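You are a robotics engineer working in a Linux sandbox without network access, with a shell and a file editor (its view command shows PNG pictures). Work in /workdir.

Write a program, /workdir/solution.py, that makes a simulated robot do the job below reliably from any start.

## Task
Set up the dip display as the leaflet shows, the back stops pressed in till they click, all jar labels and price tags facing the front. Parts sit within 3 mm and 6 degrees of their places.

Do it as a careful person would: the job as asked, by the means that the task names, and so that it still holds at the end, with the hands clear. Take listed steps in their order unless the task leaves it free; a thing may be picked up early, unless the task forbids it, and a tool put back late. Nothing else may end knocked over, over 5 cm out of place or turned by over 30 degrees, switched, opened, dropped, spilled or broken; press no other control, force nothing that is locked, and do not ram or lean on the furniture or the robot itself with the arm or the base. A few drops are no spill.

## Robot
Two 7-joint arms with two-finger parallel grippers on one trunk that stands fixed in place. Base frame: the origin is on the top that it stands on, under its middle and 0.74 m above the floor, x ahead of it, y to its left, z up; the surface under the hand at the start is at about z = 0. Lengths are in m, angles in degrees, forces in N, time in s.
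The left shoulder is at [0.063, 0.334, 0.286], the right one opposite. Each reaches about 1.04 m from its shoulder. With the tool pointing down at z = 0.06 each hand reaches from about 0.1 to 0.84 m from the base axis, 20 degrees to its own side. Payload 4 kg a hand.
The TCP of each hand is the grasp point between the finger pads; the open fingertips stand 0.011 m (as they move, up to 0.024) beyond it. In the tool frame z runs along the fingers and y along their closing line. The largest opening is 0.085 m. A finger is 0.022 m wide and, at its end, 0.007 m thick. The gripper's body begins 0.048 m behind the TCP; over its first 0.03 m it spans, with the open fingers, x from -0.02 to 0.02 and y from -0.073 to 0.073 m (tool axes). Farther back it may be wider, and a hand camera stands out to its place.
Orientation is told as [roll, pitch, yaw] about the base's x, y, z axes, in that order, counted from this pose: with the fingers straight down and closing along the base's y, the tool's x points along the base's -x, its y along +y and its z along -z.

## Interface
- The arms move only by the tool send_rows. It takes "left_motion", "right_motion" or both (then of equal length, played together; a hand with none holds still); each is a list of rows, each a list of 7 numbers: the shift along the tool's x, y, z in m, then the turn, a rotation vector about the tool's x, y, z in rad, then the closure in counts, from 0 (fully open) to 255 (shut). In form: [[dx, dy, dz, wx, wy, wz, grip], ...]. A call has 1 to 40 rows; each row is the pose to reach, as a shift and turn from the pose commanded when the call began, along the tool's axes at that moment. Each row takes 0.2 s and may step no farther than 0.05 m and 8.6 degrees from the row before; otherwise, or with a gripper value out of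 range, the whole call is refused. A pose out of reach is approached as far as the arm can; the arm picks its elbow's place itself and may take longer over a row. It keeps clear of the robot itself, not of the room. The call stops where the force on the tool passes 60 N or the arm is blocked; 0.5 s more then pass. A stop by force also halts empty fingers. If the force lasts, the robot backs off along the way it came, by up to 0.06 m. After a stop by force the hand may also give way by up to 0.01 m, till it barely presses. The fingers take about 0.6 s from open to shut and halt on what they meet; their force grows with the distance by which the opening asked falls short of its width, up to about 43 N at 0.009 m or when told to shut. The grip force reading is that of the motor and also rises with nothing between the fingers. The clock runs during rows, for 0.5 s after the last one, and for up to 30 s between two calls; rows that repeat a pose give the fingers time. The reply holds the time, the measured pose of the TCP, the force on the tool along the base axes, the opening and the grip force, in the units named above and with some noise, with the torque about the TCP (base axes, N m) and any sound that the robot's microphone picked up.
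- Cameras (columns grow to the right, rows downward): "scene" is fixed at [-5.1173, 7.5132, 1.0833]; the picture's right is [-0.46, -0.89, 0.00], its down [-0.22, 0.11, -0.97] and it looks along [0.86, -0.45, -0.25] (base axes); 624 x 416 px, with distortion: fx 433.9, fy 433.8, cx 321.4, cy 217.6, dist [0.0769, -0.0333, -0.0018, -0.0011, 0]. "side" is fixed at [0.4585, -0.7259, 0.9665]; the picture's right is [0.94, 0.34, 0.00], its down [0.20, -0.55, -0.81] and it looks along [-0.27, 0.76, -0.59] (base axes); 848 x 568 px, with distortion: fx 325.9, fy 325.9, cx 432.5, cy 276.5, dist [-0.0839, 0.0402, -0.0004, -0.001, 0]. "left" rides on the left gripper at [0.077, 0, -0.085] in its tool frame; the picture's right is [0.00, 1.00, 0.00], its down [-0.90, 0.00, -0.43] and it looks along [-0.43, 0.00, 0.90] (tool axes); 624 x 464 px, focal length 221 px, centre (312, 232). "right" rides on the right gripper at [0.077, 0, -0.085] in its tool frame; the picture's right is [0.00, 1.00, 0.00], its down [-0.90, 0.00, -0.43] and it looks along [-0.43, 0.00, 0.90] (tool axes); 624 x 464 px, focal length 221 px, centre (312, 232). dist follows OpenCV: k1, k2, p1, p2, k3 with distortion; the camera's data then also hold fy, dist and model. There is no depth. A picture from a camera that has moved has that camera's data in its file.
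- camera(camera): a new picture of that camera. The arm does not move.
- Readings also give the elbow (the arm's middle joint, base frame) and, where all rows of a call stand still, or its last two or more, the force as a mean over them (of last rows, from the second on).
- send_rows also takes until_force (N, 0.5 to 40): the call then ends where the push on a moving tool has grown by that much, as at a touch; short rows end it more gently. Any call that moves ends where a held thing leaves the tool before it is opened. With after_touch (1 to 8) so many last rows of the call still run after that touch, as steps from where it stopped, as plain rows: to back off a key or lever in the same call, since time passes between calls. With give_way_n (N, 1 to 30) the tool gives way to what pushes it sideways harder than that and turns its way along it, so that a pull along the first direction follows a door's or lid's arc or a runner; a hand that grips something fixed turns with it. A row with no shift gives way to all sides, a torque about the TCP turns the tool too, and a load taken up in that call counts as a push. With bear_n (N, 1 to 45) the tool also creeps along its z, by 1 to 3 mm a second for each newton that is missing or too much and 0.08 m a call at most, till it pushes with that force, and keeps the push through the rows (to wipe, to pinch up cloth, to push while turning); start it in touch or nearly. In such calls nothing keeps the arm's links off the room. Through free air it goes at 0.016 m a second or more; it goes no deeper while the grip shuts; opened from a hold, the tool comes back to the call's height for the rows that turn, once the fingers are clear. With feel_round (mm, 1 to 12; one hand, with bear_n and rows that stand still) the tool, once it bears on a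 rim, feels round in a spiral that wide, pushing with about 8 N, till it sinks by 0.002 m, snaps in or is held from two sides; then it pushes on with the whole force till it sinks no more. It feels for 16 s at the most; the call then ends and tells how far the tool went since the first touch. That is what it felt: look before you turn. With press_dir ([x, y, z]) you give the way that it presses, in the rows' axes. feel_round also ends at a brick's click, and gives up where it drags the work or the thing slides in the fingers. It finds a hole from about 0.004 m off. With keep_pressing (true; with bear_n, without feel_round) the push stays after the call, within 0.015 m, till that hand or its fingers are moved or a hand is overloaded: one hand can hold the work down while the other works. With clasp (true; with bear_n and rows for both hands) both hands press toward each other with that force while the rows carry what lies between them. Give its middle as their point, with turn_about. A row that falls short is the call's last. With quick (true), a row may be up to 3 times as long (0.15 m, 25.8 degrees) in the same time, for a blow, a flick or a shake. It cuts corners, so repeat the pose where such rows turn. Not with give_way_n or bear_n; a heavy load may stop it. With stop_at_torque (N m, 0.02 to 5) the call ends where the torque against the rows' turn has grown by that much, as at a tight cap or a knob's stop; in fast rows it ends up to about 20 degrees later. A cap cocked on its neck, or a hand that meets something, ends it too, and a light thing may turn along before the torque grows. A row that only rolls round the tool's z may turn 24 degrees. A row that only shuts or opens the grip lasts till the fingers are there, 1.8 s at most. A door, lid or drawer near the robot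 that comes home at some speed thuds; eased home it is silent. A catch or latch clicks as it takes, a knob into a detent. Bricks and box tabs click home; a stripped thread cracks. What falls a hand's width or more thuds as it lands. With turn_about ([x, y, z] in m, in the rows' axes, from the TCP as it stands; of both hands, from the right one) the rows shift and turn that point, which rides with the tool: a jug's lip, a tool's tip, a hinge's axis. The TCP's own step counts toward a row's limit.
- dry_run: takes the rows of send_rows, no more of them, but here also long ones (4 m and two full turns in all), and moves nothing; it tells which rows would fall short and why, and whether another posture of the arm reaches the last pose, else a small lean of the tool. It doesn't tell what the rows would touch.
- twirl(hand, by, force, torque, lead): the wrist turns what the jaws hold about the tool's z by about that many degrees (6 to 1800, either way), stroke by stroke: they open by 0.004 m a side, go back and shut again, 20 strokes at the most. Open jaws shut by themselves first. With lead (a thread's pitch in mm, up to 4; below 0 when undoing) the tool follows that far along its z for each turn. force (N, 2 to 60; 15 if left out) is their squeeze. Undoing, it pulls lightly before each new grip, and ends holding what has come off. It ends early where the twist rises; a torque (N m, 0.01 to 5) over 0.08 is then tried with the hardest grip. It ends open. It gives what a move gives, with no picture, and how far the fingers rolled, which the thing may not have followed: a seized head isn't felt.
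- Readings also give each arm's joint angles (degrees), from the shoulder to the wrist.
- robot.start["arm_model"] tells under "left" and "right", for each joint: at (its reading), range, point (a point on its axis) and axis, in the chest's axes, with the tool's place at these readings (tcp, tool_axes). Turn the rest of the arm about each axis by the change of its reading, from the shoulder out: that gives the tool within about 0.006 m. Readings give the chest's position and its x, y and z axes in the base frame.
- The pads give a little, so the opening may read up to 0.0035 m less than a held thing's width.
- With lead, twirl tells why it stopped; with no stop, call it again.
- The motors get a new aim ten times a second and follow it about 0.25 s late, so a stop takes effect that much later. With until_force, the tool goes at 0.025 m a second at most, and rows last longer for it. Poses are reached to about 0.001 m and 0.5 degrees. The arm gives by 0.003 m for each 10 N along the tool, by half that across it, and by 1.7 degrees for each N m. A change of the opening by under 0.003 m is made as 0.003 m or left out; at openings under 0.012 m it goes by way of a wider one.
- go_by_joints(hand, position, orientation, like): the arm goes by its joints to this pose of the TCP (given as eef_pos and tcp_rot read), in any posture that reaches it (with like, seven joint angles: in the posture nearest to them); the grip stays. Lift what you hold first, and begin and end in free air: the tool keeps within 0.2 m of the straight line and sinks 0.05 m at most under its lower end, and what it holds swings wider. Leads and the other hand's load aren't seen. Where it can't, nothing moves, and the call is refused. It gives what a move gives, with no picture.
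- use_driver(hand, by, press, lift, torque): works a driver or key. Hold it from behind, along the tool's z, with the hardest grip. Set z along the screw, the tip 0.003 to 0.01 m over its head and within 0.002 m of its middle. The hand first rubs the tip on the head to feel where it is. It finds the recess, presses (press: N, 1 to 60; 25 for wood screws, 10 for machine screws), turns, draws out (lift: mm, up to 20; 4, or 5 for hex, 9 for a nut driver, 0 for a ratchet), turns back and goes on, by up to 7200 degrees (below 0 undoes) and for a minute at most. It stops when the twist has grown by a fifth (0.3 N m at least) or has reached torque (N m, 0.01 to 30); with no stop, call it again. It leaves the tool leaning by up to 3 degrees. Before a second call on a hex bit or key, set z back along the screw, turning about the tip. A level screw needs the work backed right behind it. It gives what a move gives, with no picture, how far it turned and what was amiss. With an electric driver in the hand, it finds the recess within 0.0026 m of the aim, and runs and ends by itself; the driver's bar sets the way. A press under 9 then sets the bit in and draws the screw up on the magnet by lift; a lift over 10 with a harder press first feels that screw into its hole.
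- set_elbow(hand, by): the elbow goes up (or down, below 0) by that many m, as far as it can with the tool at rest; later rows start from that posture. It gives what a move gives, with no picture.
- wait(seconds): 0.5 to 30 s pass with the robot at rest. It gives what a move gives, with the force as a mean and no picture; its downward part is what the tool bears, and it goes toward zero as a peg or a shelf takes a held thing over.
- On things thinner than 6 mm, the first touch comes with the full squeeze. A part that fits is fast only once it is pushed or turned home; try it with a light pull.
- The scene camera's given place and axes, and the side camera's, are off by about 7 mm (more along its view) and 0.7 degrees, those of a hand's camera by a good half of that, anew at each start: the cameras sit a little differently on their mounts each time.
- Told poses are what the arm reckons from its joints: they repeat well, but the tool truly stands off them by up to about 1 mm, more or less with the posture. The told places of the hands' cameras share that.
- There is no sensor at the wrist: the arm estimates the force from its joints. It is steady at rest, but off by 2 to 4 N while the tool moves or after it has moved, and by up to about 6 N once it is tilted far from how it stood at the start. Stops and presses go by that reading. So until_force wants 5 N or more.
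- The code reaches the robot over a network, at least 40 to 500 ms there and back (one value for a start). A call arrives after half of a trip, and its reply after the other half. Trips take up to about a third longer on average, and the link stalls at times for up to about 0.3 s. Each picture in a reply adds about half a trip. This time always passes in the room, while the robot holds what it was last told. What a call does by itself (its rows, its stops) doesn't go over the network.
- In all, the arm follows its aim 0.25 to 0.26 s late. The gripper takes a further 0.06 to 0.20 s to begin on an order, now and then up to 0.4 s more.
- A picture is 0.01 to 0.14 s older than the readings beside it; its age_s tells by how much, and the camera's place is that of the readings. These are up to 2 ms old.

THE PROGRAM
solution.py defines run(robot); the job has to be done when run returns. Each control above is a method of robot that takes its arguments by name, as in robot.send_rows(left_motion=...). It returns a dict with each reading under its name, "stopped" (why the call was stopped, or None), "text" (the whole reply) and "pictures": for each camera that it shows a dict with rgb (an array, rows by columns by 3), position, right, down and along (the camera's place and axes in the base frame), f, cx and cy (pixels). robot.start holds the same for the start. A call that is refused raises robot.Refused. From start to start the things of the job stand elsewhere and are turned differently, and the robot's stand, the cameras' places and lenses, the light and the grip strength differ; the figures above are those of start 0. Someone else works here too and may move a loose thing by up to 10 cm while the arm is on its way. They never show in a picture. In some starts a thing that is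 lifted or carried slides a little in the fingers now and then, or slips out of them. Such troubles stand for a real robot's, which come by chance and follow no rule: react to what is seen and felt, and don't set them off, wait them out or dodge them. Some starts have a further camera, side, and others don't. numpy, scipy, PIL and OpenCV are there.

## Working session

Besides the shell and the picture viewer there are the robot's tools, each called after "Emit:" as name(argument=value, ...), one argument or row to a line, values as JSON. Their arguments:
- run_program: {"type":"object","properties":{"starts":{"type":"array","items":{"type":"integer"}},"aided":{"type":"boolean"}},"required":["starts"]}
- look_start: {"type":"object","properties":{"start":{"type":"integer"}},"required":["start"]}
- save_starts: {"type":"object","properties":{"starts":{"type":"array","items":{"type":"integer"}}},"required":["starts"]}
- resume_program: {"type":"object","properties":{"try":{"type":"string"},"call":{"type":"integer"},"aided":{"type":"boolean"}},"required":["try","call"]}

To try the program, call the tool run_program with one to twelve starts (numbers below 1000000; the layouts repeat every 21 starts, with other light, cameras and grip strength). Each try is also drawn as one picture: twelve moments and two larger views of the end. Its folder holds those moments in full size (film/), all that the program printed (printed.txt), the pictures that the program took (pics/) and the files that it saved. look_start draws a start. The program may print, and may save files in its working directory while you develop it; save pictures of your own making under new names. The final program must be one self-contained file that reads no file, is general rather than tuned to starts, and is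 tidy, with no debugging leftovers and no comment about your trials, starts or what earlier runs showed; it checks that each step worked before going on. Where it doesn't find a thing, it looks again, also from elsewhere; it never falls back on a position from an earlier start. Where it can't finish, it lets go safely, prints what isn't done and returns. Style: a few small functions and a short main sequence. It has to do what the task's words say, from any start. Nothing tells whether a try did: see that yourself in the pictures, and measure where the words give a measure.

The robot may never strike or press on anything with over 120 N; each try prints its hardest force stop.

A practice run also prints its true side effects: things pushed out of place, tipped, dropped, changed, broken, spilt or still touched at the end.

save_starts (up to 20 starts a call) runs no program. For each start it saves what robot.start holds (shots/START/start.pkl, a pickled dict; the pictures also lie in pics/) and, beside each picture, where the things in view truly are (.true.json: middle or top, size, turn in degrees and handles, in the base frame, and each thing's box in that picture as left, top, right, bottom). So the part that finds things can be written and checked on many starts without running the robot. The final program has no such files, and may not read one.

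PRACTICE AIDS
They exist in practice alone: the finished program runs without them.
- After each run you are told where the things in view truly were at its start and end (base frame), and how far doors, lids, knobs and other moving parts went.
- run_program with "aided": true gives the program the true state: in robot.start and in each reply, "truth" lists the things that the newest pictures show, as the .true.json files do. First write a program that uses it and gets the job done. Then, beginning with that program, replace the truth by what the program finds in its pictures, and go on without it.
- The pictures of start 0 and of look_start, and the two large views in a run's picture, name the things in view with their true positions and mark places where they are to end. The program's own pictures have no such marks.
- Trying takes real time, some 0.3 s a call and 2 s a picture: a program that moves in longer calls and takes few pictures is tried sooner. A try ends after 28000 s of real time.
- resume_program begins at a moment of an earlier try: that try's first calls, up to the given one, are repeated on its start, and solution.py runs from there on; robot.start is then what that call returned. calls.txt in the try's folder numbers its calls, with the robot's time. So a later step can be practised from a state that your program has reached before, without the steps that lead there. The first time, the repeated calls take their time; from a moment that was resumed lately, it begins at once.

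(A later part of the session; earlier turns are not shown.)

```bash
cd /workdir && cat src/e_room.py src/f_work.py tail_log.py mk.py ed.py
```

```text
# ---------------------------------------------------------------- the room

TOP = (0, -0.8), (0.56, 0.8)
YAWS = range(-48, 49, 6)


def from_above(target):
    """Rates a camera pose by how far it is from straight above a point."""
    return lambda camera: angle(camera[:3, 3] - target, Z) / 20


class Room:
    """The robot and what it knows of the things round it."""

    def __init__(self, robot):
        self.robot, self.arms = robot, [Arm(robot, name) for name in ('left', 'right')]
        self.frame = [Body('trunk', pose())] + [Body('column', pose(arm.shoulder)) for arm in self.arms]
        self.things = [TABLE, Body('backdrop', pose(X * 0.24)), Body('unknown', pose())]
        self.banned = set()

    def one(self, kind):
        return next(b for b in self.things if b.kind == kind)

    def others(self, bodies):
        return [b for b in self.things if b not in bodies]

    def group(self, body):
        """A body's holder with all that stands in it."""
        holder = body.holder or body
        return [holder] + [b for b in self.things if b.holder is holder]

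    def scene(self, *without):
        return Scene(self.others(without) + self.frame)

    def other(self, arm):
        return self.arms[1 - self.arms.index(arm)]

    def obstacles(self, arm):
        """What a hand keeps clear of on its way. Loose jars may stand anywhere on the table."""
        other = self.other(arm)
        return self.others([arm.held]) + [Body('jar height', pose())] + (other.bodies() if other.held else [])

    def go(self, arm, tool):
        """Bring a hand to a pose, with the other hand out of the way unless that holds something."""
        other = self.other(arm)
        for mover, goal in [(other, other.rest)] * (not other.idle and not other.held) + [(arm, tool)]:
            mover.travel(goal, Scene(self.obstacles(mover)), Scene(self.frame + self.other(mover).bodies()))

    def look(self, arm):
        picture = self.robot.camera(camera=arm.name)['pictures'][arm.name]
        return View(picture, arm, self.frame + arm.bodies()[:1] + self.other(arm).bodies())

    def peek(self, target, far, dislike, arms=None):
        """Take a picture of a point from a good place."""
        options = [viewpoint(arm, target, far, Scene(self.obstacles(arm) + self.frame), dislike)
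                   for arm in arms or self.arms]
        _, arm, tool = min(options, key=lambda o: o[0] + o[1].idle)
        if tool is None:
            raise Trouble('found no place to look from')
        self.go(arm, tool)
        arm.fingers(WIDEST)
        return self.look(arm)

    def sweep(self, radius, bearings):
        """Pictures of the whole top from high above."""
        views = []
        for arm, bearing in itertools.product(self.arms, bearings):
            self.go(arm, arm.unchart([bearing * np.sign(arm.shoulder[1]), radius, 0.38, 0, 0, 0]))
            views.append(self.look(arm))
        return views

    def locate(self, views, bodies, yaws, region=TOP, most=3):
        """The (match, bodies) for the best free place at which the views show bodies given about their origin."""
        known = [b for b in self.things if b.kind != 'unknown']
        taken, found = Scene(known + self.frame), []
        middles = np.array([apply(b.pose, b.solids[0].corners.mean(0)) for b in bodies])
        for _, where in search(views, bodies, *region, yaws):
            trial = [b.at(where @ b.pose) for b in bodies]
            if (len(found) < 4 and taken.distance(apply(where, middles), 0.01) > 0.005
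                    and (not trial[0].colour or trial[0].colour == colour_of(views, trial[0], known))):
                best = sorted(views, key=lambda v: -clarity(v, trial, known))[:most]
                share, count = fit(best, trial, known, spreads((8, 8, 0), (0, 0, 4)), (7, 4, 2, 2))
                found.append((share * count / (count + 20), trial))
                if found[-1][0] > 0.6:
                    break
        return max(found, key=lambda f: f[0], default=(0, None))

    def discover(self, views, bodies, yaws, most=3):
        """Add bodies to the things where the views show them; look from elsewhere if they don't."""
        for radius in (0.22, 0.4, None):
            share, found = self.locate(views, bodies, yaws, most=most)
            if share > 0.4:
                for part in found[1:]:
                    part.holder = found[0]
                self.things += found
                return found[0]
            if radius:
                views += self.sweep(radius, (-50, -10, 30, 70))
        raise Trouble(f'cannot find the {bodies[0]}')

    def survey(self):
        """Find the base, calibrate the hand cameras on it, then find all the parts."""
        self.go(self.arms[0], self.arms[0].rest)
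        views = self.sweep(0.3, (65, 15, -35))
        for arm in self.arms:
            white_balance(arm, [v for v in views if v.arm is arm])
        base = self.discover(views, [Body('base', pose())], YAWS, most=1)
        self.one('backdrop').pose = base.pose
        for arm in self.arms[::-1]:
            own = []
            for _ in range(4):
                own.append(self.peek(base.pose[:3, 3], 0.28, lambda camera: from_above(base.pose[:3, 3])(camera)
                                     - min((apart(camera, v.pose)[1] for v in own), default=0) / 15, [arm]))
            views += own
        if calibrate(self.arms, views, base, [TABLE]) < 0.5:
            raise Trouble('the cameras do not make out the base')
        self.one('backdrop').pose = base.pose
        for holder in ('rack', 'board'):
            self.discover(views, [Body(holder, pose())] + [Body(k, p, c) for k, c, p in SEATS[holder]], YAWS)
        for colour in list(LANES) * 2:
            self.discover(views, [Body('jar', pose(), colour)], [0])
        self.things.remove(self.one('unknown'))

    def review(self, view):
        """Check that the loose jars near a view still stand where they did, and note what it shows of their labels."""
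        for jar in self.things:
            if jar.kind == 'jar' and not jar.holder and apart(view.pose, jar.pose)[0] < 0.36:
                trial, others = jar.at(jar.pose), self.others([jar])
                share, count = fit([view], [trial], others, spreads((3, 3, 0), 0), (7, 4, 2))
                if count > 25 and (share < 0.3 or apart(trial.pose, jar.pose)[0] > 0.006):
                    raise Lost(jar, 'has been moved')
                if count > 25 and share > 0.55:
                    jar.label += label_profile(view, trial, others)

    def refind(self, part):
        """Look for a part round the place where it was last, then everywhere."""
        self.things.remove(part)
        spot = part.pose[:3, 3] * [1, 1, 0]
        self.discover([self.peek(spot, 0.32, from_above(spot))], [part.at(pose())], [0])


# ---------------------------------------------------------------- handling parts

SUNK = dict(divider=0.012, stop=0.012, fence=0.014, tag=0.011, flag=0.015, jar=0.018)  # below the rim of the seat


def align(room, view, body):
    """Fit a body, with its holder and all in that, to a close view; how the group moved."""
    group, before = room.group(body), body.pose
    level = pose(group[0].pose[:3, 3] * [1, 1, 0], Z * yaw_of(group[0].pose)) @ inv(group[0].pose)
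    for member in group:
        member.pose = level @ member.pose
    turn = (0.15, 0.15, 0 if group[0].kind == 'jar' else 0.7)
    fit([view], group, room.others(group), spreads((2, 2, 0.6), turn), (7, 4, 2, 2))
    return body.pose @ inv(before)


def face(room, jar):
    """Find how a jar is turned from pictures of its label's two ends."""
    cameras = []
    for _ in range(7):
        ends = read_label(jar)
        if min(ends) > 0.4 or len(cameras) > 3 and max(ends) > 0.6:
            return ends
        middle = jar.pose[:3, 3] + Z * 0.03
        wanted = jar.pose[:3, :3] @ (heading(180 + (2 * np.argmin(ends) - 1) * LABEL) + 0.85 * Z)
        view = room.peek(middle, 0.24, lambda camera: angle(camera[:3, 3] - middle, wanted) / 8
                         + 6 * any(apart(camera, c)[0] < 0.05 for c in cameras))
        cameras.append(view.pose)
        room.review(view)
    raise Trouble(f'cannot make out the label of the {jar}')


def confirm(room, view, part):
    """Raise Lost where a view that should show a part does not."""
    share, count = match([view], [part], room.others([part]))
    if count > 25 and share < 0.3:
        raise Lost(part, 'is not where it should be')
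    return share, count


def pick(room, arm, part, grasp):
    """Take a part and lift it clear of its seat."""
    room.go(arm, backed(part.pose @ grasp.pose))
    arm.fingers(grasp.opening)
    view = room.look(arm)
    room.review(view)
    align(room, view, part)
    confirm(room, view, part)
    tool = part.pose @ grasp.pose
    arm.move(backed(tool, 0.025))
    if arm.probe(tool, 10) > 0.003:
        arm.move(backed(tool))
        raise Trouble(f'the fingers met something at the {part}')
    arm.settle(tool)
    arm.fingers(0)
    if abs(arm.gap - grasp.width) > 0.004:
        arm.fingers(grasp.opening)
        arm.move(backed(tool))
        raise Trouble(f'the fingers missed the {part}')
    arm.held, arm.grasp, arm.width, part.holder = part, inv(part.pose) @ tool, arm.gap, None
    arm.move(shifted(tool, Z * 0.025), 0.007)


def gauge(room, arm):
    """See with the other hand's camera how the held part hangs in the fingers."""
    part, across, base = arm.held, arm.pose[:3, 1], room.group(room.one('base'))
    middle = apply(part.pose, part.solids[0].corners.mean(0))
    view = room.peek(middle, 0.26, lambda camera: min(angle(camera[:3, 3] - middle, side * across + 0.6 * Z)
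                                                      for side in (-1, 1)) / 8, [room.other(arm)])
    seen = [b.at(b.pose) for b in base]
    fit([view], seen, room.others(base), spreads((2, 2, 0.6), (0.15, 0.15, 0.7)), (7, 4, 2, 2))
    view.told = base[0].pose @ inv(seen[0].pose) @ view.told
    part.pose = hanging(view, arm)
    arm.grasp = inv(part.pose) @ arm.pose


def lower(arm, end, rise, lifted, tries):
    """Lower the held part to a pose `lifted` above its seat, at some offsets (mm) in turn; whether it went in."""
    tool, enough = end @ arm.grasp, max(0.0015, SUNK[arm.held.kind] - lifted - 0.0035)
    for offset in tries:
        aim = shifted(tool, end[:3, :3] @ np.r_[offset, 0] * MM)
        arm.settle(shifted(aim, Z * rise))
        arm.probe(shifted(aim, -Z * (0 if lifted > MM else 0.012)), 15)
        short = arm.pose[2, 3] - tool[2, 3]
        if short < enough:
            return True
        rise = short + 0.004
        arm.move(shifted(arm.pose, Z * 0.004))
    return False


def put(room, arm, grasp, end, lifted=0):
    """Set the held part down at a pose, feeling for its seat, and let it go."""
    part, scene = arm.held, room.scene(arm.held)
    holder = next((b for b in room.things if b.kind in SEATS and Scene([b]).distance(end[None, :3, 3], 0.01) < MM), None)
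    rise = SLIDE[part.kind] + next((h for h in np.arange(0.015, 0.09, 0.005)
                                    if scene.clearance(Scene([part.at(pose())]), shifted(end, Z * h)) > 0.006), 0.09)
    room.go(arm, shifted(end @ arm.grasp, Z * rise))
    rise = max(rise, arm.pose[2, 3] - (end @ arm.grasp)[2, 3])
    if holder:
        end = align(room, room.look(arm), holder) @ end
    arm.clicked = False
    for tries in ([(0, 0)], [(0, 0), (0, 2), (0, -2), (2, 0), (-2, 0)], [(0, 0), (2, 2), (-2, -2), (2, -2), (-2, 2)]):
        if lower(arm, end, rise, lifted, tries):
            break
        arm.move(shifted(end @ arm.grasp, Z * rise))
        gauge(room, arm)
    else:
        raise Trouble(f'the {part} does not go in')
    arm.held, part.pose, part.holder = None, end, holder
    arm.fingers(grasp.opening)
    arm.move(backed(arm.pose), 0.015)


def press(room, stop):
    """Press a back stop straight down with the closed fingertips till it clicks."""
    scene = room.scene()
    tools = [(effort(arm, g, stop.pose) + arm.idle, arm, g) for arm in room.arms for g in grasps('press')]
    for cost, arm, grasp in sorted(tools, key=lambda t: t[0]):
        tool = stop.pose @ grasp.pose
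        if cost < 4 and min(scene.clearance(grasp.hand(False), shifted(tool, Z * h)) for h in (0.006, 0.03)) > 0.0015:
            break
    else:
        raise Trouble('no hand can press the stop')
    room.go(arm, shifted(tool, Z * 0.03))
    arm.fingers(0)
    align(room, room.look(arm), stop)
    tool = stop.pose @ grasp.pose
    arm.settle(shifted(tool, Z * 0.01))
    free, sunk, arm.clicked = arm.force, np.zeros(3), False
    arm.probe(shifted(tool, -Z * 0.01), 10)
    while not arm.clicked and np.linalg.norm(arm.force) < 53 and sunk[2] > -0.06:
        push = arm.force - free
        step = np.r_[push[:2] * 0.0002, -0.005 if push[2] < 30 else -0.002]
        sunk += step
        if arm.nudge(step)['stopped']:
            sunk *= 0
            break
    arm.nudge(Z * 0.002 - sunk)
    arm.move(shifted(tool, Z * 0.03))
    if not arm.clicked:
        raise Trouble('the stop does not click')


def bring(room, kind, colour, place):
    """Move a part to its place on the base, or to a stand on the way; whether it is in its place."""
    goal = room.one('base').pose @ place
    parts = [b for b in room.things if (b.kind, b.colour) == (kind, colour) and not b.seated]
    if kind == 'jar':
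        parts = [min(parts, key=lambda b: apart(b.pose, goal)[0])]
        face(room, parts[0])
    cost, *move = next_move(room, parts, goal)
    if cost == np.inf:
        raise Trouble(f'no hand can bring the {parts[0]} to its place')
    part, arm, grasp, end = move
    pick(room, arm, part, grasp)
    home = apart(end, goal)[0] < 0.02
    put(room, arm, grasp, end, apart(end, goal)[0] * home)
    part.seated = home
    if part.seated and kind == 'stop' and not arm.clicked:
        press(room, part)
    if part.seated and kind == 'tag':
        part.pose = room.one('base').pose @ place
    confirm(room, room.look(arm), part)
    return part.seated


def install(room, kind, colour, place):
    for _ in range(5):
        try:
            if bring(room, kind, colour, place):
                return
        except Lost as why:
            print(why)
            if 'should be' in str(why) and why.part.seated:
                return
            if 'moved' not in str(why):
                spot = why.part.pose[:3, 3] * [1, 1, 0]
                room.things.remove(why.part)
                room.peek(spot, 0.32, from_above(spot))
                room.peek(spot, 0.3, lambda camera: angle(camera[:3, 3] - spot, Z - X) / 10)
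                return
            room.refind(why.part)
    raise Trouble(f'the {kind} is not in its place')


def run(robot):
    room = Room(robot)
    try:
        room.survey()
        for step in STEPS:
            base = room.one('base').pose
            for seat in sorted(step, key=lambda s: min(np.hypot(*((base @ s[2])[:3, 3] - a.shoulder)[:2]) for a in room.arms)):
                install(room, *seat)
        room.go(room.arms[0], room.arms[0].rest)
    except Trouble as why:
        print('Not done:', why)
import sys, time, pickle, traceback, re
_run=run
class _Spy:
    def __init__(s,r): s.r=r; s.start=r.start; s.Refused=r.Refused; s.n=0; s.t=0; s.truth=[]; s.note=''
    def __getattr__(s,name):
        f=getattr(s.r,name)
        def call(**k):
            try: r=f(**k)
            except s.r.Refused as e: print('      !! refused',name,e); raise
            s.n+=1; s.t=r.get('t',s.t); s.last=r
            if 'truth' in r: s.truth=r['truth']
            _T.write(f'--- {s.n} {name} {[(a,len(b) if isinstance(b,list) else b) for a,b in k.items()]}\n{r["text"]}\n')
            h='left' if 'left_motion' in k or k.get('hand')=='left' else 'right'
            snd=[l for l in r['text'].split('\n') if re.search('sound|heard|click|thud',l,re.I)]
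            if name=='dry_run':
                if 'fall short' in r['text']: print(f'      #{s.n} dry',h,r['text'][:400].replace('\n',' | '))
            elif name!='camera' and (r.get('stopped') or snd or 'until_force' in k or name!='send_rows' or abs(r[h+'_ft_force'][2])>9):
                print(f'      #{s.n} t={s.t:.0f}',name,h,k.get('until_force',k.get('by','')),np.round(np.array(r[h+'_eef_pos'])*1000,1),'F',r[h+'_ft_force'],'gap',r[h+'_finger_gap'],re.sub('the force on the tool changed.*','touch',r.get('stopped') or '')[:150],snd or '')
            return r
        return call
def _fmt(v):
    if isinstance(v,Arm): return v.name
    if isinstance(v,Grasp): return 'grasp(w%d %s lean%.0f)'%(v.width*1000,np.round(v.pose[:3,3]*1000),angle(v.pose[:3,2],-Z))
    if isinstance(v,Body): return '%s@%s/%.0f'%(v,np.round(v.pose[:3,3]*1000,1),yaw_of(v.pose))
    if isinstance(v,np.ndarray) and v.shape==(4,4): return '%s/%.1f'%(np.round(v[:3,3]*1000,1),yaw_of(v))
    if isinstance(v,(list,tuple)): return '['+' '.join(map(_fmt,v[:1] if v and isinstance(v[0],(Body,View)) else v[:5]))+']'
    if isinstance(v,(float,np.floating)): return '%.3g'%v
    if isinstance(v,(Room,View)) or callable(v): return ''
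    return str(v)
_depth=[0]
def _trace(owner,name,enter=True):
    f=owner[name] if isinstance(owner,dict) else getattr(owner,name)
    def g(*a,**k):
        pre=' '*_depth[0]; c=time.process_time(); txt=' '.join(filter(None,map(_fmt,a)))
        if enter: print(f'{pre}> {name} #{_S.n} t={_S.t:.0f}',txt)
        _depth[0]+=1
        try: r=f(*a,**k)
        except Trouble as e: print(f'{pre}!! {name}: {type(e).__name__} {e}'); raise
        finally: _depth[0]-=1
        if r is not None or not enter: print(f'{pre}= {name}',txt if not enter else '','->',_fmt(r),'(%.1fs)'%(time.process_time()-c))
        return r
    if isinstance(owner,dict): owner[name]=g
    else: setattr(owner,name,g)
_NAMES=dict(divider='divider',stop='stop',fence='fence',jar='jar',tag='price tag',flag='flag')
def _versus(b):
    c=(lambda S:apply(b.pose,(S.low.min(0)+S.high.max(0))/2))(Scene([b.at(pose())]))
    T=[t for t in _S.truth if _NAMES.get(b.kind,'?') in t['name'] and (b.colour or '') in t['name']]
    if not T: return None
    t=min(T,key=lambda t:np.linalg.norm(t['centre']-c)); off=90; m=180 if b.kind in TWO_FACED else 360
    return np.round((t['centre']-c)*1000,1),round((t['yaw']+off-yaw_of(b.pose)+m/2)%m-m/2,1),t['tilt']
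_look=Room.look
def _look2(room,arm):
    v=_look(room,arm); v.n=_S.n; who=sys._getframe(1).f_code.co_name
    pickle.dump(dict(n=_S.n,who=who,arm=arm.name,pose=arm.pose,gap=arm.gap,mount=arm.mount,gain=arm.gain,told=v.told,f=v.f,centre=v.centre,truth=_S.truth,
        held=room.things.index(arm.held) if arm.held else None,blockers=[(b.kind,b.pose) for b in v.blockers],other_gap=room.other(arm).gap,
        things=[(b.kind,b.colour,b.pose,room.things.index(b.holder) if b.holder else None,b.seated) for b in room.things]),_L); _L.flush()
    out=[]
    if _S.truth:
        for b in room.things:
            d=_versus(b) if b.kind in _NAMES else None
            if d and (b is arm.held or b is _S.part or 3<np.linalg.norm(d[0])<50 and b.kind=='jar'): out.append(f'{b}{"*" if b is arm.held else ""} true-est {d[0]} yaw {d[1]} tilt {d[2]}')
    print(' '*_depth[0]+f'look #{_S.n} {arm.name} ({who})','; '.join(out))
    return v
Room.look=_look2
def run(robot):
    global _S,_T,_L
    out=sys.stdout; sys.stdout=open('log.txt','w',buffering=1); _T=open('texts.txt','w',buffering=1); _L=open('looks.pkl','wb'); _S=_Spy(robot); _S.part=None
    np.set_printoptions(suppress=True,linewidth=200)
    G=globals()
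    def remember(name,i):
        f=G[name]
        def g(*a,**k): _S.part=a[i]; return f(*a,**k)
        G[name]=g
    remember('pick',2); remember('face',1)
    for n in _ENTER:
        if n in G: _trace(G,n)
        elif hasattr(Room,n): _trace(Room,n)
        elif hasattr(Arm,n): _trace(Arm,n)
    for n in _EXIT:
        if n in G: _trace(G,n,False)
        elif hasattr(Room,n): _trace(Room,n,False)
    try: _run(_S)
    except Exception: traceback.print_exc(file=sys.stdout); print('CRASH',file=out)
    print('END t=%.0f cpu=%.0f calls=%d'%(_S.t,time.process_time(),_S.n))
    sys.stdout.flush(); print(''.join(l for l in open('log.txt') if l.startswith(('Not done','END','the ')))[:300],file=out); sys.stdout=out
_ENTER='install pick put swing survey press gauge refind'.split()
_EXIT='locate calibrate next_move align face confirm hanging'.split()
# usage: mk.py tail.py  -> solution.py = sources + tail
import sys,glob
src=''.join(open(f).read() for f in sorted(glob.glob('/workdir/src/[a-y]_*.py')))
open('/workdir/solution.py','w').write(src+''.join('\n\n'+open(f).read() for f in sys.argv[1:]))
def sub(f,*pairs):
    s=open(f).read()
    for a,b in zip(pairs[::2],pairs[1::2]):
        assert a in s,(f,a); s=s.replace(a,b)
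    open(f,'w').write(s)
def cut(f,a,b,new):
    s=open(f).read(); i=s.index(a); j=s.index(b,i+1) if b else len(s); open(f,'w').write(s[:i]+new+s[j:])
```

Emit:
run_program(
  starts=[21,22,23,28],
  aided=true,
)

```text
start 21: the program ran to its end; ended at 519 s after 341 calls; force stops 0; side effects: none; picture: runs/016_start21/film.png
truly, at the start (base frame, m): lane divider middle [0.273, 0.416, 0.034], turned -84.0 degrees; lane divider middle [0.277, 0.38, 0.034], turned -84.0 degrees; lane divider middle [0.281, 0.344, 0.034], turned -84.0 degrees; lane divider middle [0.285, 0.309, 0.034], turned -84.0 degrees; front fence middle [0.269, 0.452, 0.023], turned 6.0 degrees; red price tag middle [0.149, -0.103, 0.026], turned -82.0 degrees; red bean curd jar middle [0.335, -0.195, 0.037], turned -130.0 degrees; red bean curd jar middle [0.423, -0.296, 0.037], turned -21.0 degrees; yellow price tag middle [0.159, -0.177, 0.026], turned -82.0 degrees; yellow sesame dip jar middle [0.334, -0.302, 0.037], turned -65.0 degrees; yellow sesame dip jar middle [0.433, -0.038, 0.037], turned -123.0 degrees; green price tag middle [0.17, -0.251, 0.026], turned -82.0 degrees; green chive dip jar middle [0.337, -0.103, 0.037], turned -31.0 degrees; green chive dip jar middle [0.431, -0.199, 0.037], turned -116.0 degrees; offer flag middle [0.241, -0.293, 0.083], turned 8.0 degrees; back stop middle [0.214, -0.094, 0.037], turned -82.0 degrees
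truly, at the end (base frame, m): lane divider middle [0.29, 0.202, 0.034], turned -90.0 degrees; lane divider middle [0.29, 0.066, 0.034], turned -90.0 degrees; lane divider middle [0.29, -0.002, 0.034], turned -90.0 degrees; lane divider middle [0.29, 0.134, 0.034], turned -90.0 degrees; front fence middle [0.203, 0.1, 0.023], turned -90.0 degrees; red price tag middle [0.149, -0.103, 0.026], turned -82.0 degrees; red bean curd jar middle [0.335, -0.195, 0.037], turned -130.0 degrees; red bean curd jar middle [0.423, -0.296, 0.037], turned -21.0 degrees; yellow price tag middle [0.159, -0.177, 0.026], turned -82.0 degrees; yellow sesame dip jar middle [0.334, -0.302, 0.037], turned -65.0 degrees; yellow sesame dip jar middle [0.433, -0.038, 0.037], turned -123.0 degrees; green price tag middle [0.17, -0.251, 0.026], turned -82.0 degrees; green chive dip jar middle [0.337, -0.103, 0.037], turned -31.0 degrees; green chive dip jar middle [0.431, -0.199, 0.037], turned -116.0 degrees; offer flag middle [0.241, -0.293, 0.083], turned 8.0 degrees; back stop middle [0.337, 0.1, 0.039], turned -90.0 degrees
the fence is not where it should be
Not done: cannot make out the label of the red jar
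END t=519 cpu=30 calls=341

start 22: the program ran to its end; ended at 832 s after 558 calls; force stops 0; side effects: none; picture: runs/016_start22/film.png
truly, at the start (base frame, m): red price tag middle [0.068, -0.484, 0.026], turned -83.0 degrees; red bean curd jar middle [0.285, -0.545, 0.037], turned -130.0 degrees; red bean curd jar middle [0.437, -0.655, 0.037], turned -21.0 degrees; yellow price tag middle [0.078, -0.559, 0.026], turned -83.0 degrees; yellow sesame dip jar middle [0.268, -0.642, 0.037], turned -74.0 degrees; yellow sesame dip jar middle [0.389, -0.426, 0.037], turned -88.0 degrees; green price tag middle [0.088, -0.633, 0.026], turned -83.0 degrees; green chive dip jar middle [0.258, -0.45, 0.037], turned -31.0 degrees; green chive dip jar middle [0.44, -0.558, 0.037], turned -126.0 degrees; offer flag middle [0.159, -0.675, 0.083], turned 7.0 degrees; back stop middle [0.133, -0.476, 0.037], turned -83.0 degrees; back stop middle [0.143, -0.55, 0.037], turned -83.0 degrees; back stop middle [0.152, -0.624, 0.037], turned -83.0 degrees; leaflet middle [0.555, -0.2, 0.133], turned -85.0 degrees; shelf fittings carton middle [0.605, 0.19, 0.065], turned -88.0 degrees; tag holder middle [0.114, -0.564, 0.009], turned -83.0 degrees
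truly, at the end (base frame, m): lane divider middle [0.24, -0.148, 0.034], turned -90.0 degrees; lane divider middle [0.24, -0.216, 0.034], turned -90.0 degrees; lane divider middle [0.24, -0.284, 0.034], turned -90.0 degrees; lane divider middle [0.24, -0.352, 0.034], turned -90.0 degrees; front fence middle [0.153, -0.25, 0.023], turned -90.0 degrees; red price tag middle [0.068, -0.484, 0.026], turned -83.0 degrees; red bean curd jar middle [0.242, -0.182, 0.057], turned -90.0 degrees; red bean curd jar middle [0.185, -0.184, 0.057], turned -90.0 degrees; yellow price tag middle [0.078, -0.559, 0.026], turned -83.0 degrees; yellow sesame dip jar middle [0.184, -0.251, 0.057], turned -90.0 degrees; yellow sesame dip jar middle [0.243, -0.25, 0.057], turned -89.0 degrees; green chive dip jar middle [0.243, -0.319, 0.057], turned -91.0 degrees; green chive dip jar middle [0.184, -0.319, 0.057], turned -86.0 degrees; offer flag middle [0.159, -0.675, 0.083], turned 7.0 degrees; back stop middle [0.287, -0.25, 0.039], turned -90.0 degrees; back stop middle [0.287, -0.318, 0.039], turned -90.0 degrees
the green jar has been moved
Not done: no hand can bring the green tag to its place
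END t=832 cpu=119 calls=558

start 23: the program ran to its end; ended at 871 s after 562 calls; force stops 0; side effects: none; picture: runs/016_start23/film.png
truly, at the start (base frame, m): lane divider middle [0.347, 0.484, 0.034], turned -100.0 degrees; lane divider middle [0.341, 0.448, 0.034], turned -100.0 degrees; lane divider middle [0.335, 0.413, 0.034], turned -100.0 degrees; lane divider middle [0.328, 0.377, 0.034], turned -100.0 degrees; front fence middle [0.353, 0.519, 0.023], turned -10.0 degrees; red price tag middle [0.178, -0.034, 0.026], turned -111.0 degrees; red bean curd jar middle [0.335, -0.095, 0.037], turned -130.0 degrees; red bean curd jar middle [0.432, -0.223, 0.037], turned -30.0 degrees; yellow price tag middle [0.151, -0.104, 0.026], turned -111.0 degrees; yellow sesame dip jar middle [0.339, -0.218, 0.037], turned -75.0 degrees; yellow sesame dip jar middle [0.43, 0.008, 0.037], turned -107.0 degrees; green price tag middle [0.124, -0.173, 0.026], turned -111.0 degrees; green chive dip jar middle [0.335, -0.01, 0.037], turned -35.0 degrees; green chive dip jar middle [0.485, -0.085, 0.037], turned -147.0 degrees; offer flag middle [0.166, -0.245, 0.083], turned -21.0 degrees; back stop middle [0.239, -0.057, 0.037], turned -111.0 degrees
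truly, at the end (base frame, m): lane divider middle [0.29, 0.234, 0.034], turned -90.0 degrees; lane divider middle [0.29, 0.302, 0.034], turned -90.0 degrees; lane divider middle [0.29, 0.166, 0.034], turned -90.0 degrees; lane divider middle [0.29, 0.098, 0.034], turned -90.0 degrees; front fence middle [0.203, 0.199, 0.023], turned -90.0 degrees; red price tag middle [0.178, -0.034, 0.026], turned -111.0 degrees; red bean curd jar middle [0.293, 0.268, 0.057], turned -90.0 degrees; red bean curd jar middle [0.236, 0.268, 0.057], turned -91.0 degrees; yellow price tag middle [0.151, -0.103, 0.026], turned -111.0 degrees; yellow sesame dip jar middle [0.236, 0.2, 0.057], turned -90.0 degrees; yellow sesame dip jar middle [0.292, 0.199, 0.057], turned -90.0 degrees; green price tag middle [0.124, -0.173, 0.026], turned -111.0 degrees; green chive dip jar middle [0.292, 0.131, 0.057], turned -90.0 degrees; green chive dip jar middle [0.485, -0.085, 0.037], turned -147.0 degrees; offer flag middle [0.166, -0.245, 0.083], turned -21.0 degrees; back stop middle [0.337, 0.268, 0.039], turned -90.0 degrees
the red jar is not where it should be
Not done: cannot make out the label of the green jar
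END t=870 cpu=45 calls=562

start 28: the program ran to its end; ended at 722 s after 414 calls; force stops 0; side effects: none; picture: runs/016_start28/film.png
truly, at the start (base frame, m): lane divider middle [0.186, 0.193, 0.034], turned -90.0 degrees; lane divider middle [0.186, 0.157, 0.034], turned -90.0 degrees; lane divider middle [0.186, 0.121, 0.034], turned -90.0 degrees; lane divider middle [0.186, 0.085, 0.034], turned -90.0 degrees; front fence middle [0.186, 0.229, 0.023], turned 0.0 degrees; red price tag middle [0.185, -0.346, 0.026], turned -94.0 degrees; red bean curd jar middle [0.335, -0.395, 0.037], turned -130.0 degrees; red bean curd jar middle [0.501, -0.439, 0.037], turned -10.0 degrees; yellow sesame dip jar middle [0.345, -0.492, 0.037], turned -63.0 degrees; yellow sesame dip jar middle [0.445, -0.303, 0.037], turned -115.0 degrees; green chive dip jar middle [0.338, -0.3, 0.037], turned -25.0 degrees; green chive dip jar middle [0.42, -0.395, 0.037], turned -130.0 degrees; offer flag middle [0.236, -0.551, 0.083], turned -4.0 degrees; back stop middle [0.25, -0.351, 0.037], turned -94.0 degrees; back stop middle [0.244, -0.425, 0.037], turned -94.0 degrees; back stop middle [0.239, -0.5, 0.037], turned -94.0 degrees
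truly, at the end (base frame, m): lane divider middle [0.29, 0.002, 0.034], turned -90.0 degrees; lane divider middle [0.29, -0.066, 0.034], turned -90.0 degrees; lane divider middle [0.29, -0.134, 0.034], turned -90.0 degrees; lane divider middle [0.29, -0.202, 0.034], turned 90.0 degrees; front fence middle [0.203, -0.096, 0.03], turned -90.0 degrees; red price tag middle [0.185, -0.346, 0.026], turned -94.0 degrees; red bean curd jar middle [0.335, -0.395, 0.037], turned -130.0 degrees; red bean curd jar middle [0.501, -0.439, 0.037], turned -10.0 degrees; yellow price tag middle [0.18, -0.421, 0.026], turned -94.0 degrees; yellow sesame dip jar middle [0.345, -0.492, 0.037], turned -63.0 degrees; yellow sesame dip jar middle [0.445, -0.303, 0.037], turned -115.0 degrees; green price tag middle [0.175, -0.496, 0.026], turned -94.0 degrees; green chive dip jar middle [0.292, -0.168, 0.057], turned -90.0 degrees; green chive dip jar middle [0.42, -0.395, 0.037], turned -130.0 degrees; offer flag middle [0.236, -0.551, 0.083], turned -4.0 degrees; back stop middle [0.337, -0.1, 0.039], turned -90.0 degrees
Not done: cannot make out the label of the yellow jar
END t=721 cpu=35 calls=414
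```

```bash
cd /workdir/runs && cat 016_start21/log.txt | cut -c1-220 | tail -120
```

```text
 > put #114 t=192 left grasp(w4 [ 3.  0. 46.] lean10) [290.1 133.4   7.6]/-0.1 0
      #118 t=200 send_rows left 12 [292.1 134.2 103.9] F [0.4, -0.1, -0.3] gap 0.004  
  look #119 left (put) divider* true-est [ 0.4 -0.2 -2.5] yaw 0.2 tilt 0
  = align base@[290.   99.4  -0.3]/-0 -> [-0.1 -0.2  0.2]/0.0 (0.1s)
      #123 t=206 send_rows left 15 [292.1 133.6  57.1] F [1.6, -0.4, -0.9] gap 0.004 stopped in row 13 (left hand): touch 
 look #126 left (bring) divider true-est [0.1 0.5 0.7] yaw 0.0 tilt 0
 = confirm divider@[289.9 133.4   7.3]/-0 -> [0.977 88] (0.0s)
> install #126 t=209 divider None [  0. -34.   8.]/0.0
 = next_move [divider@[281.9 343.7   7.5]/6] [289.9  65.4   7.5]/-0.0 -> [1.15 divider@[277.9 379.4   7.3]/6 left grasp(w4 [ 3.  0. 46.] lean10) [289.9  65.4   7.5]/-0.0] (0.4s)
 > pick #126 t=209 left divider@[277.9 379.4   7.3]/6 grasp(w4 [ 3.  0. 46.] lean10)
  look #131 left (pick) divider true-est [-0.8  0.4  0.7] yaw -0.4 tilt 0
  = align divider@[277.9 379.4   7.3]/6 -> [-0.  -0.1  0.2]/0.0 (0.1s)
  = confirm divider@[277.8 379.4   7.5]/6 -> [1 102] (0.0s)
      #133 t=218 send_rows left 10 [280.1 379.9  54. ] F [0.5, -2.2, 0.1] gap 0.0158  
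 > put #138 t=224 left grasp(w4 [ 3.  0. 46.] lean10) [289.9  65.4   7.5]/-0.0 0
      #142 t=233 send_rows left 12 [292.9  66.1 102.7] F [0.0, -1.8, 0.4] gap 0.004  
  look #143 left (put) divider* true-est [-0.3 -0.1 -4.3] yaw -0.0 tilt 0
  = align base@[289.9  99.4  -0.6]/-0 -> [ 0.1 -0.   0.3]/0.0 (0.1s)
      #147 t=240 send_rows left 15 [292.3  65.4  58.6] F [1.5, 0.1, 1.7] gap 0.004 stopped in row 12 (left hand): touch 
 look #150 left (bring) divider true-est [-0.   0.6  0.4] yaw 0.0 tilt 0
 = confirm divider@[290.   65.4   7.6]/-0 -> [0.989 88] (0.0s)
> install #150 t=243 divider None [   0. -102.    8.]/0.0
 = next_move [divider@[281.8 343.6   7.7]/6] [290.   -2.6   7.7]/-0.0 -> [1.17 divider@[281.8 343.6   7.7]/6 left grasp(w4 [ 3.  0. 46.] lean10) [290.   -2.6   7.7]/-0.0] (0.2s)
 > pick #150 t=243 left divider@[281.8 343.6   7.7]/6 grasp(w4 [ 3.  0. 46.] lean10)
  look #155 left (pick) divider true-est [-0.8  0.3  0.3] yaw -0.4 tilt 0
  = align divider@[281.8 343.6   7.7]/6 -> [ 0.3 -0.4  1.3]/-0.0 (0.1s)
  = confirm divider@[282.2 343.2   8. ]/6 -> [1 100] (0.0s)
      #157 t=252 send_rows left 10 [284.3 343.5  53.8] F [3.0, -3.3, -0.2] gap 0.0158  
 > put #162 t=258 left grasp(w4 [ 3.  0. 46.] lean10) [290.   -2.6   7.7]/-0.0 0
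      #166 t=267 send_rows left 12 [293.1  -2.6 103.6] F [-0.5, -1.3, 0.4] gap 0.004  
  look #167 left (put) divider* true-est [-0.5 -0.4  0.8] yaw -0.1 tilt 0
  = align base@[290.   99.4  -0.5]/-0 -> [-0.2  0.2 -0.9]/-0.0 (0.1s)
      #171 t=274 send_rows left 15 [292.3  -2.6  54.4] F [1.3, -1.5, 0.7] gap 0.004 stopped in row 13 (left hand): touch 
 look #174 left (bring) divider true-est [0.3 0.7 0.5] yaw 0.1 tilt 0
 = confirm divider@[289.8  -2.7   7.5]/-0 -> [1 88] (0.0s)
> install #174 t=277 stop None [47. 68.  8.]/0.0
 = next_move [stop@[214.3 -94.    6. ]/8] [337.  167.2   7.3]/-0.1 -> [0.196 stop@[214.3 -94.    6. ]/8 left grasp(w12 [ 1.  0. 51.] lean0) [337.  167.2   7.3]/-0.1] (0.8s)
 > pick #174 t=277 left stop@[214.3 -94.    6. ]/8 grasp(w12 [ 1.  0. 51.] lean0)
  look #180 left (pick) stop true-est [-0.1  0.   0. ] yaw 0.2 tilt 0
  = align stop@[214.3 -94.    6. ]/8 -> [0.6 1.1 1.3]/-0.2 (0.1s)
  = confirm stop@[214.6 -93.8   6.4]/8 -> [0.842 57] (0.0s)
      #182 t=287 send_rows left 10 [216.6 -93.7  56.9] F [0.2, -1.1, -0.3] gap 0.0221  
 > put #187 t=293 left grasp(w12 [ 1.  0. 51.] lean0) [337.  167.2   7.3]/-0.1 0
      #191 t=302 send_rows left 12 [338.3 166.7 106.1] F [0.3, 1.6, -0.1] gap 0.0119  
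  look #192 left (put) stop* true-est [-2.2  0.3 -2.4] yaw -0.1 tilt 3
  = align base@[290.   99.3  -0.7]/-0 -> [0.2 0.1 0.3]/-0.0 (0.1s)
      #196 t=308 send_rows left 15 [340.3 167.7  60.8] F [4.1, -1.1, 0.3] gap 0.0119 stopped in row 11 (left hand): touch ['heard: snap']
 look #199 left (bring) stop true-est [0.1 0.6 0.6] yaw 0.1 tilt 0
 = confirm stop@[337.2 167.3   7.4]/-0 -> [1 59] (0.0s)
> install #199 t=311 stop None [47.  0.  8.]/0.0
 = next_move [stop@[ 224.5 -168.1    6.3]/8] [337.1  99.3   7.5]/-0.1 -> [0.0173 stop@[ 224.5 -168.1    6.3]/8 left grasp(w12 [ 1.  0. 51.] lean0) [337.1  99.3   7.5]/-0.1] (0.6s)
 > pick #199 t=311 left stop@[ 224.5 -168.1    6.3]/8 grasp(w12 [ 1.  0. 51.] lean0)
  look #204 left (pick) stop true-est [-0.4  0.2 -0.3] yaw 0.4 tilt 0
  = align stop@[ 224.5 -168.1    6.3]/8 -> [-0.6 -1.1 -2.9]/0.3 (0.1s)
  = confirm stop@[ 224.7 -168.2    5.7]/8 -> [0.909 55] (0.0s)
      #206 t=322 send_rows left 10 [ 225.  -167.3   56.9] F [1.2, 1.1, 0.1] gap 0.0215  
 > put #211 t=328 left grasp(w12 [ 1.  0. 51.] lean0) [337.1  99.3   7.5]/-0.1 0
      #215 t=336 send_rows left 12 [338.4  99.1 105.9] F [0.9, -0.2, -0.5] gap 0.0119  
  look #216 left (put) stop* true-est [ -0.2  69.  -47.2] yaw -0.1 tilt 0
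  = align base@[290.2  99.4  -0.5]/-0 -> [ 0.2 -0.3  0.6]/-0.0 (0.1s)
      #220 t=343 send_rows left 15 [338.7  99.4  60.1] F [-0.5, -1.2, 3.4] gap 0.0119 stopped in row 13 (left hand): touch 
 > press #222 t=346 stop@[337.3  99.    7.7]/-0
  look #225 left (press) stop true-est [-0.  68.8  0.3] yaw 0.1 tilt 0
  = align stop@[337.3  99.    7.7]/-0 -> [-0.2  0.   0. ]/0.0 (0.1s)
      #229 t=353 send_rows left 10 [339.8  99.4  89.6] F [0.2, -1.5, 0.4] gap 0.0 stopped in row 4 (left hand): touch 
      #230 t=354 send_rows left  [339.8  99.1  89.4] F [0.1, 0.7, 11.2] gap 0.0  
      #231 t=355 send_rows left  [340.5  99.   89. ] F [-1.6, 1.4, 21.8] gap 0.0  
      #232 t=356 send_rows left  [340.1  99.3  88.1] F [-3.8, 3.4, 33.6] gap 0.0  ['heard: snap']
 look #235 left (bring) stop true-est [ 0.2 68.7  0.7] yaw 0.1 tilt 0
 = confirm stop@[337.1  99.2   7.3]/-0 -> [0.883 77] (0.0s)
> install #235 t=358 stop None [ 47. -68.   8.]/0.0
 = next_move [stop@[ 235.  -242.5    6. ]/8] [337.   31.2   7.6]/-0.1 -> [5.34 stop@[ 235.  -242.5    6. ]/8 left grasp(w3 [-14. -19.  76.] lean10) [337.   31.2   7.6]/-0.1] (0.4s)
 > pick #235 t=358 left stop@[ 235.  -242.5    6. ]/8 grasp(w3 [-14. -19.  76.] lean10)
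  look #240 left (pick) stop true-est [102.4 342.4   2. ] yaw -7.9 tilt 0
  = align stop@[ 235.  -242.5    6. ]/8 -> [ 1.4 -0.6 -0.8]/-0.2 (0.1s)
  = confirm stop@[ 235.4 -244.     8. ]/8 -> [0.884 43] (0.0s)
      #242 t=368 send_rows left 10 [ 222.6 -263.2   83.4] F [0.3, -1.4, 0.0] gap 0.0149  
 > put #247 t=374 left grasp(w3 [-14. -19.  76.] lean10) [337.   31.2   7.6]/-0.1 0
      #251 t=383 send_rows left 12 [322.7  13.3 131.4] F [-0.3, -1.3, 1.5] gap 0.004  
  look #252 left (put) stop* true-est [  0.   68.1 -47.2] yaw -0.1 tilt 0
  = align base@[290.1  99.2  -0.6]/-0 -> [ 0.5  0.6 -1.7]/-0.1 (0.1s)
      #256 t=390 send_rows left 15 [322.3  11.8  85.7] F [-1.2, -0.5, 2.0] gap 0.004 stopped in row 13 (left hand): touch 
 > press #258 t=393 stop@[337.5  31.1   8.7]/-0
  look #263 left (press) stop true-est [ 0.  68.9 -0.7] yaw 0.2 tilt 0
  = align stop@[337.5  31.1   8.7]/-0 -> [-0.4 -0.4  1.9]/0.1 (0.2s)
      #267 t=404 send_rows left 10 [339.7  31.2  89.6] F [-0.7, -0.9, 1.8] gap 0.0 stopped in row 4 (left hand): touch 
      #268 t=405 send_rows left  [339.8  31.   89.4] F [-0.9, 1.2, 11.2] gap 0.0  
      #269 t=406 send_rows left  [340.1  30.7  89.2] F [-3.2, 1.9, 22.2] gap 0.0  
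      #270 t=407 send_rows left  [339.8  31.5  88.4] F [-3.6, 5.2, 30.9] gap 0.0  ['heard: snap']
 look #273 left (bring) stop true-est [ 0.2 68.5  0.4] yaw 0.1 tilt 0
 = confirm stop@[337.   31.4   7.6]/-0 -> [0.857 77] (0.0s)
> install #273 t=409 fence None [-87.   0.   6.]/0.0
 = next_move [fence@[270.2 450.5   5.1]/96] [203.1  99.6   5.5]/-0.1 -> [2.93 fence@[270.2 450.5   5.1]/96 left grasp(w4 [  0. -71.  44.] lean10) [203.1  99.6   5.5]/-0.1] (0.2s)
 > pick #273 t=409 left fence@[270.2 450.5   5.1]/96 grasp(w4 [  0. -71.  44.] lean10)
  look #279 left (pick) fence true-est [-1.1  1.4  0.9] yaw -0.4 tilt 0
  = align fence@[270.2 450.5   5.1]/96 -> [ 0.   0.8 -1.8]/0.1 (0.1s)
  = confirm fence@[269.7 451.6   5.3]/96 -> [0.449 118] (0.0s)
      #281 t=420 send_rows left 10 [338.7 459.5  49. ] F [1.1, -2.6, -1.0] gap 0.0158  
 > put #286 t=426 left grasp(w4 [  0. -71.  44.] lean10) [203.1  99.6   5.5]/-0.1 0
      #290 t=434 send_rows left 12 [203.1  28.8 117.4] F [0.8, -1.3, 1.1] gap 0.004  
  look #291 left (put) fence* true-est [-0.1 -0.4 -4.3] yaw -0.0 tilt 4
  = align base@[290.1  99.5  -0.5]/-0 -> [ 0.4  0.1 -0.1]/-0.0 (0.2s)
      #295 t=442 send_rows left 15 [203.2  28.8  50. ] F [0.0, -1.3, 1.2] gap 0.004 stopped in row 16 (left hand): touch 
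 look #298 left (bring) fence true-est [-0.6  0.3  0.3] yaw 0.1 tilt 0
 !! confirm: Lost the fence is not where it should be
the fence is not where it should be
> install #298 t=444 jar red [ 1.5 68.  20. ]/0.0
  look #307 right (peek) red jar true-est [-0.8  0.4 -0. ] yaw 112.4 tilt 0
  look #312 right (peek) red jar true-est [-0.8  0.4 -0. ] yaw 70.4 tilt 0
      #313 t=474 set_elbow right 0.017298413262869516 [ 214.  -147.9  132.2] F [-1.2, 2.3, 0.4] gap 0.0851  
  look #317 right (peek) red jar true-est [-0.8  0.4 -0. ] yaw 1.4 tilt 0
  look #322 right (peek) red jar true-est [-0.8  0.4 -0. ] yaw 0.4 tilt 0
  look #326 right (peek) red jar true-est [-0.8  0.4 -0. ] yaw 0.4 tilt 0
  look #330 right (peek) red jar true-est [-0.8  0.4 -0. ] yaw 0.4 tilt 0
      #331 t=500 set_elbow right 0.0253235846401465 [ 329.8 -275.9  126.8] F [0.0, 1.0, -1.7] gap 0.0851  
  look #341 left (peek) red jar true-est [-0.8  0.4 -0. ] yaw 0.4 tilt 0
 !! face: Trouble cannot make out the label of the red jar
!! install: Trouble cannot make out the label of the red jar
Not done: cannot make out the label of the red jar
END t=519 cpu=30 calls=341
```

```bash
cd /workdir/runs && grep -n "fence" -A32 016_start28/log.txt | cut -c1-220 | sed -n 1,400p | tail -110
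```

```text
143:> install #299 t=523 fence None [-87.   0.   6.]/0.0
144: = next_move [fence@[186.4 229.3   6.1]/90] [202.8 -99.7   5.8]/0.0 -> [2.27 fence@[186.4 229.3   6.1]/90 right grasp(w4 [ 0.  0. 42.] lean0) [202.8 -99.7   5.8]/0.0] (0.2s)
145: > pick #299 t=523 right fence@[186.4 229.3   6.1]/90 grasp(w4 [ 0.  0. 42.] lean0)
146:  look #306 right (pick) fence true-est [-0.4 -0.4 -0.1] yaw 0.1 tilt 0
147:  = align fence@[186.4 229.3   6.1]/90 -> [-0.3  0.2 -0.6]/0.1 (0.1s)
148:  = confirm fence@[185.9 229.6   6.3]/90 -> [0.737 118] (0.0s)
149-      #308 t=540 send_rows right 10 [186.2 230.1  47.9] F [1.9, -1.1, -2.8] gap 0.0159  
150- > put #313 t=548 right grasp(w4 [ 0.  0. 42.] lean0) [202.8 -99.7   5.8]/0.0 0
151-      #314 t=550 set_elbow right 0.04249138777392081 [185.4 229.4  72.9] F [-0.3, 0.5, -3.4] gap 0.0041  
152-      #318 t=558 send_rows right 12 [203.4 -99.4 114.5] F [-0.9, 0.1, -2.2] gap 0.0041  
153:  look #319 right (put) fence* true-est [ 0.6  0.4 -7.9] yaw -0.2 tilt 0
154-  = align base@[289.8 -99.7  -0.3]/0 -> [-0.2 -0.   0.4]/-0.0 (0.2s)
155-      #323 t=566 send_rows right 15 [ 202.8 -101.1   60.9] F [-0.3, -2.9, -2.9] gap 0.0041 stopped in row 14 (right hand): touch 
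156-  > gauge #325 t=569 right
157:   look #331 left (peek) fence true-est [-0.4  1.2 -8.3] yaw 0.1 tilt 3
158-   = hanging right -> [ 203.3 -100.9   67.2]/-0.1 (1.2s)
159-      #335 t=592 send_rows right 15 [202.5 -98.3  61.8] F [1.4, -2.1, 0.5] gap 0.0041 stopped in row 15 (right hand): touch 
160: look #338 right (bring) fence true-est [0.4 3.8 6.9] yaw -0.0 tilt 4
161: = confirm fence@[202.6 -99.8   6.1]/0 -> [0.375 8] (0.0s)
162-> install #338 t=596 jar green [  1.5 -68.   20. ]/0.0
163-  look #348 left (peek) green jar true-est [ 0.2 -0.8 -0. ] yaw 4.5 tilt 0
164-  look #359 right (peek) green jar true-est [ 0.2 -0.8 -0. ] yaw 1.5 tilt 0
165- = face green jar@[ 337.8 -299.2    0. ]/5 -> [0.791 0.644] (1.2s)
166- = next_move [green jar@[ 337.8 -299.2    0. ]/65] [ 291.1 -167.8   19.8]/0.0 -> [0.377 green jar@[ 337.8 -299.2    0. ]/65 right grasp(w46 [ 3. -1. 82.] lean10) [ 291.1 -167.8   19.8]/0.0] (0.5s)
167- > pick #359 t=640 right green jar@[ 337.8 -299.2    0. ]/65 grasp(w46 [ 3. -1. 82.] lean10)
168-  look #364 right (pick) green jar true-est [ 0.2 -0.8 -0. ] yaw 0.5 tilt 0
169-  = align green jar@[ 337.8 -299.2    0. ]/65 -> [-0.4 -0.1 -1. ]/0.0 (0.0s)
170-  = confirm green jar@[ 337.4 -299.4    0.1]/65 -> [0.716 74] (0.0s)
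171-      #366 t=653 send_rows right 10 [ 338.2 -297.7   81.3] F [-0.5, 0.7, -0.9] gap 0.0563  
172- > put #371 t=661 right grasp(w46 [ 3. -1. 82.] lean10) [ 291.1 -167.8   19.8]/0.0 0
173-      #375 t=668 send_rows right 12 [ 293.8 -168.3  175. ] F [0.5, -0.4, -2.9] gap 0.0455  
174-  look #376 right (put) green jar* true-est [ 0.7 -0.4  0.3] yaw -0.0 tilt 0
175-  = align base@[289.5 -99.8  -0.2]/0 -> [ 0.7  0.8 -0.6]/-0.1 (0.2s)
176-      #380 t=677 send_rows right 15 [ 293.5 -168.6  102.3] F [1.7, -0.2, -2.8] gap 0.0455 stopped in row 18 (right hand): touch 
177- look #383 right (bring) green jar true-est [ 0.4 -0.6  0. ] yaw 0.1 tilt 0
178- = confirm green jar@[ 291.5 -167.4   20. ]/-0 -> [0.649 74] (0.0s)
179-> install #383 t=680 jar yellow [ 1.5  0.  20. ]/0.0
180-  look #388 right (peek) yellow jar true-est [-0.3 -0.1  0. ] yaw 124.5 tilt 0
181-  look #392 right (peek) yellow jar true-est [-0.3 -0.1  0. ] yaw 105.5 tilt 0
182-      #393 t=697 set_elbow right 0.023120108981292242 [ 519.2 -432.6  171.4] F [-0.4, -0.5, -0.5] gap 0.0853  
183-  look #398 right (peek) yellow jar true-est [-0.3 -0.1  0. ] yaw 82.5 tilt 0
184-  look #402 right (peek) yellow jar true-est [-0.3 -0.1  0. ] yaw 82.5 tilt 0
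185-  look #406 right (peek) yellow jar true-est [-0.3 -0.1  0. ] yaw 82.5 tilt 0
186-  look #410 right (peek) yellow jar true-est [-0.3 -0.1  0. ] yaw 82.5 tilt 0
187-  look #414 right (peek) yellow jar true-est [-0.3 -0.1  0. ] yaw 82.5 tilt 0
188- !! face: Trouble cannot make out the label of the yellow jar
189-!! install: Trouble cannot make out the label of the yellow jar
190-Not done: cannot make out the label of the yellow jar
191-END t=721 cpu=35 calls=414
```

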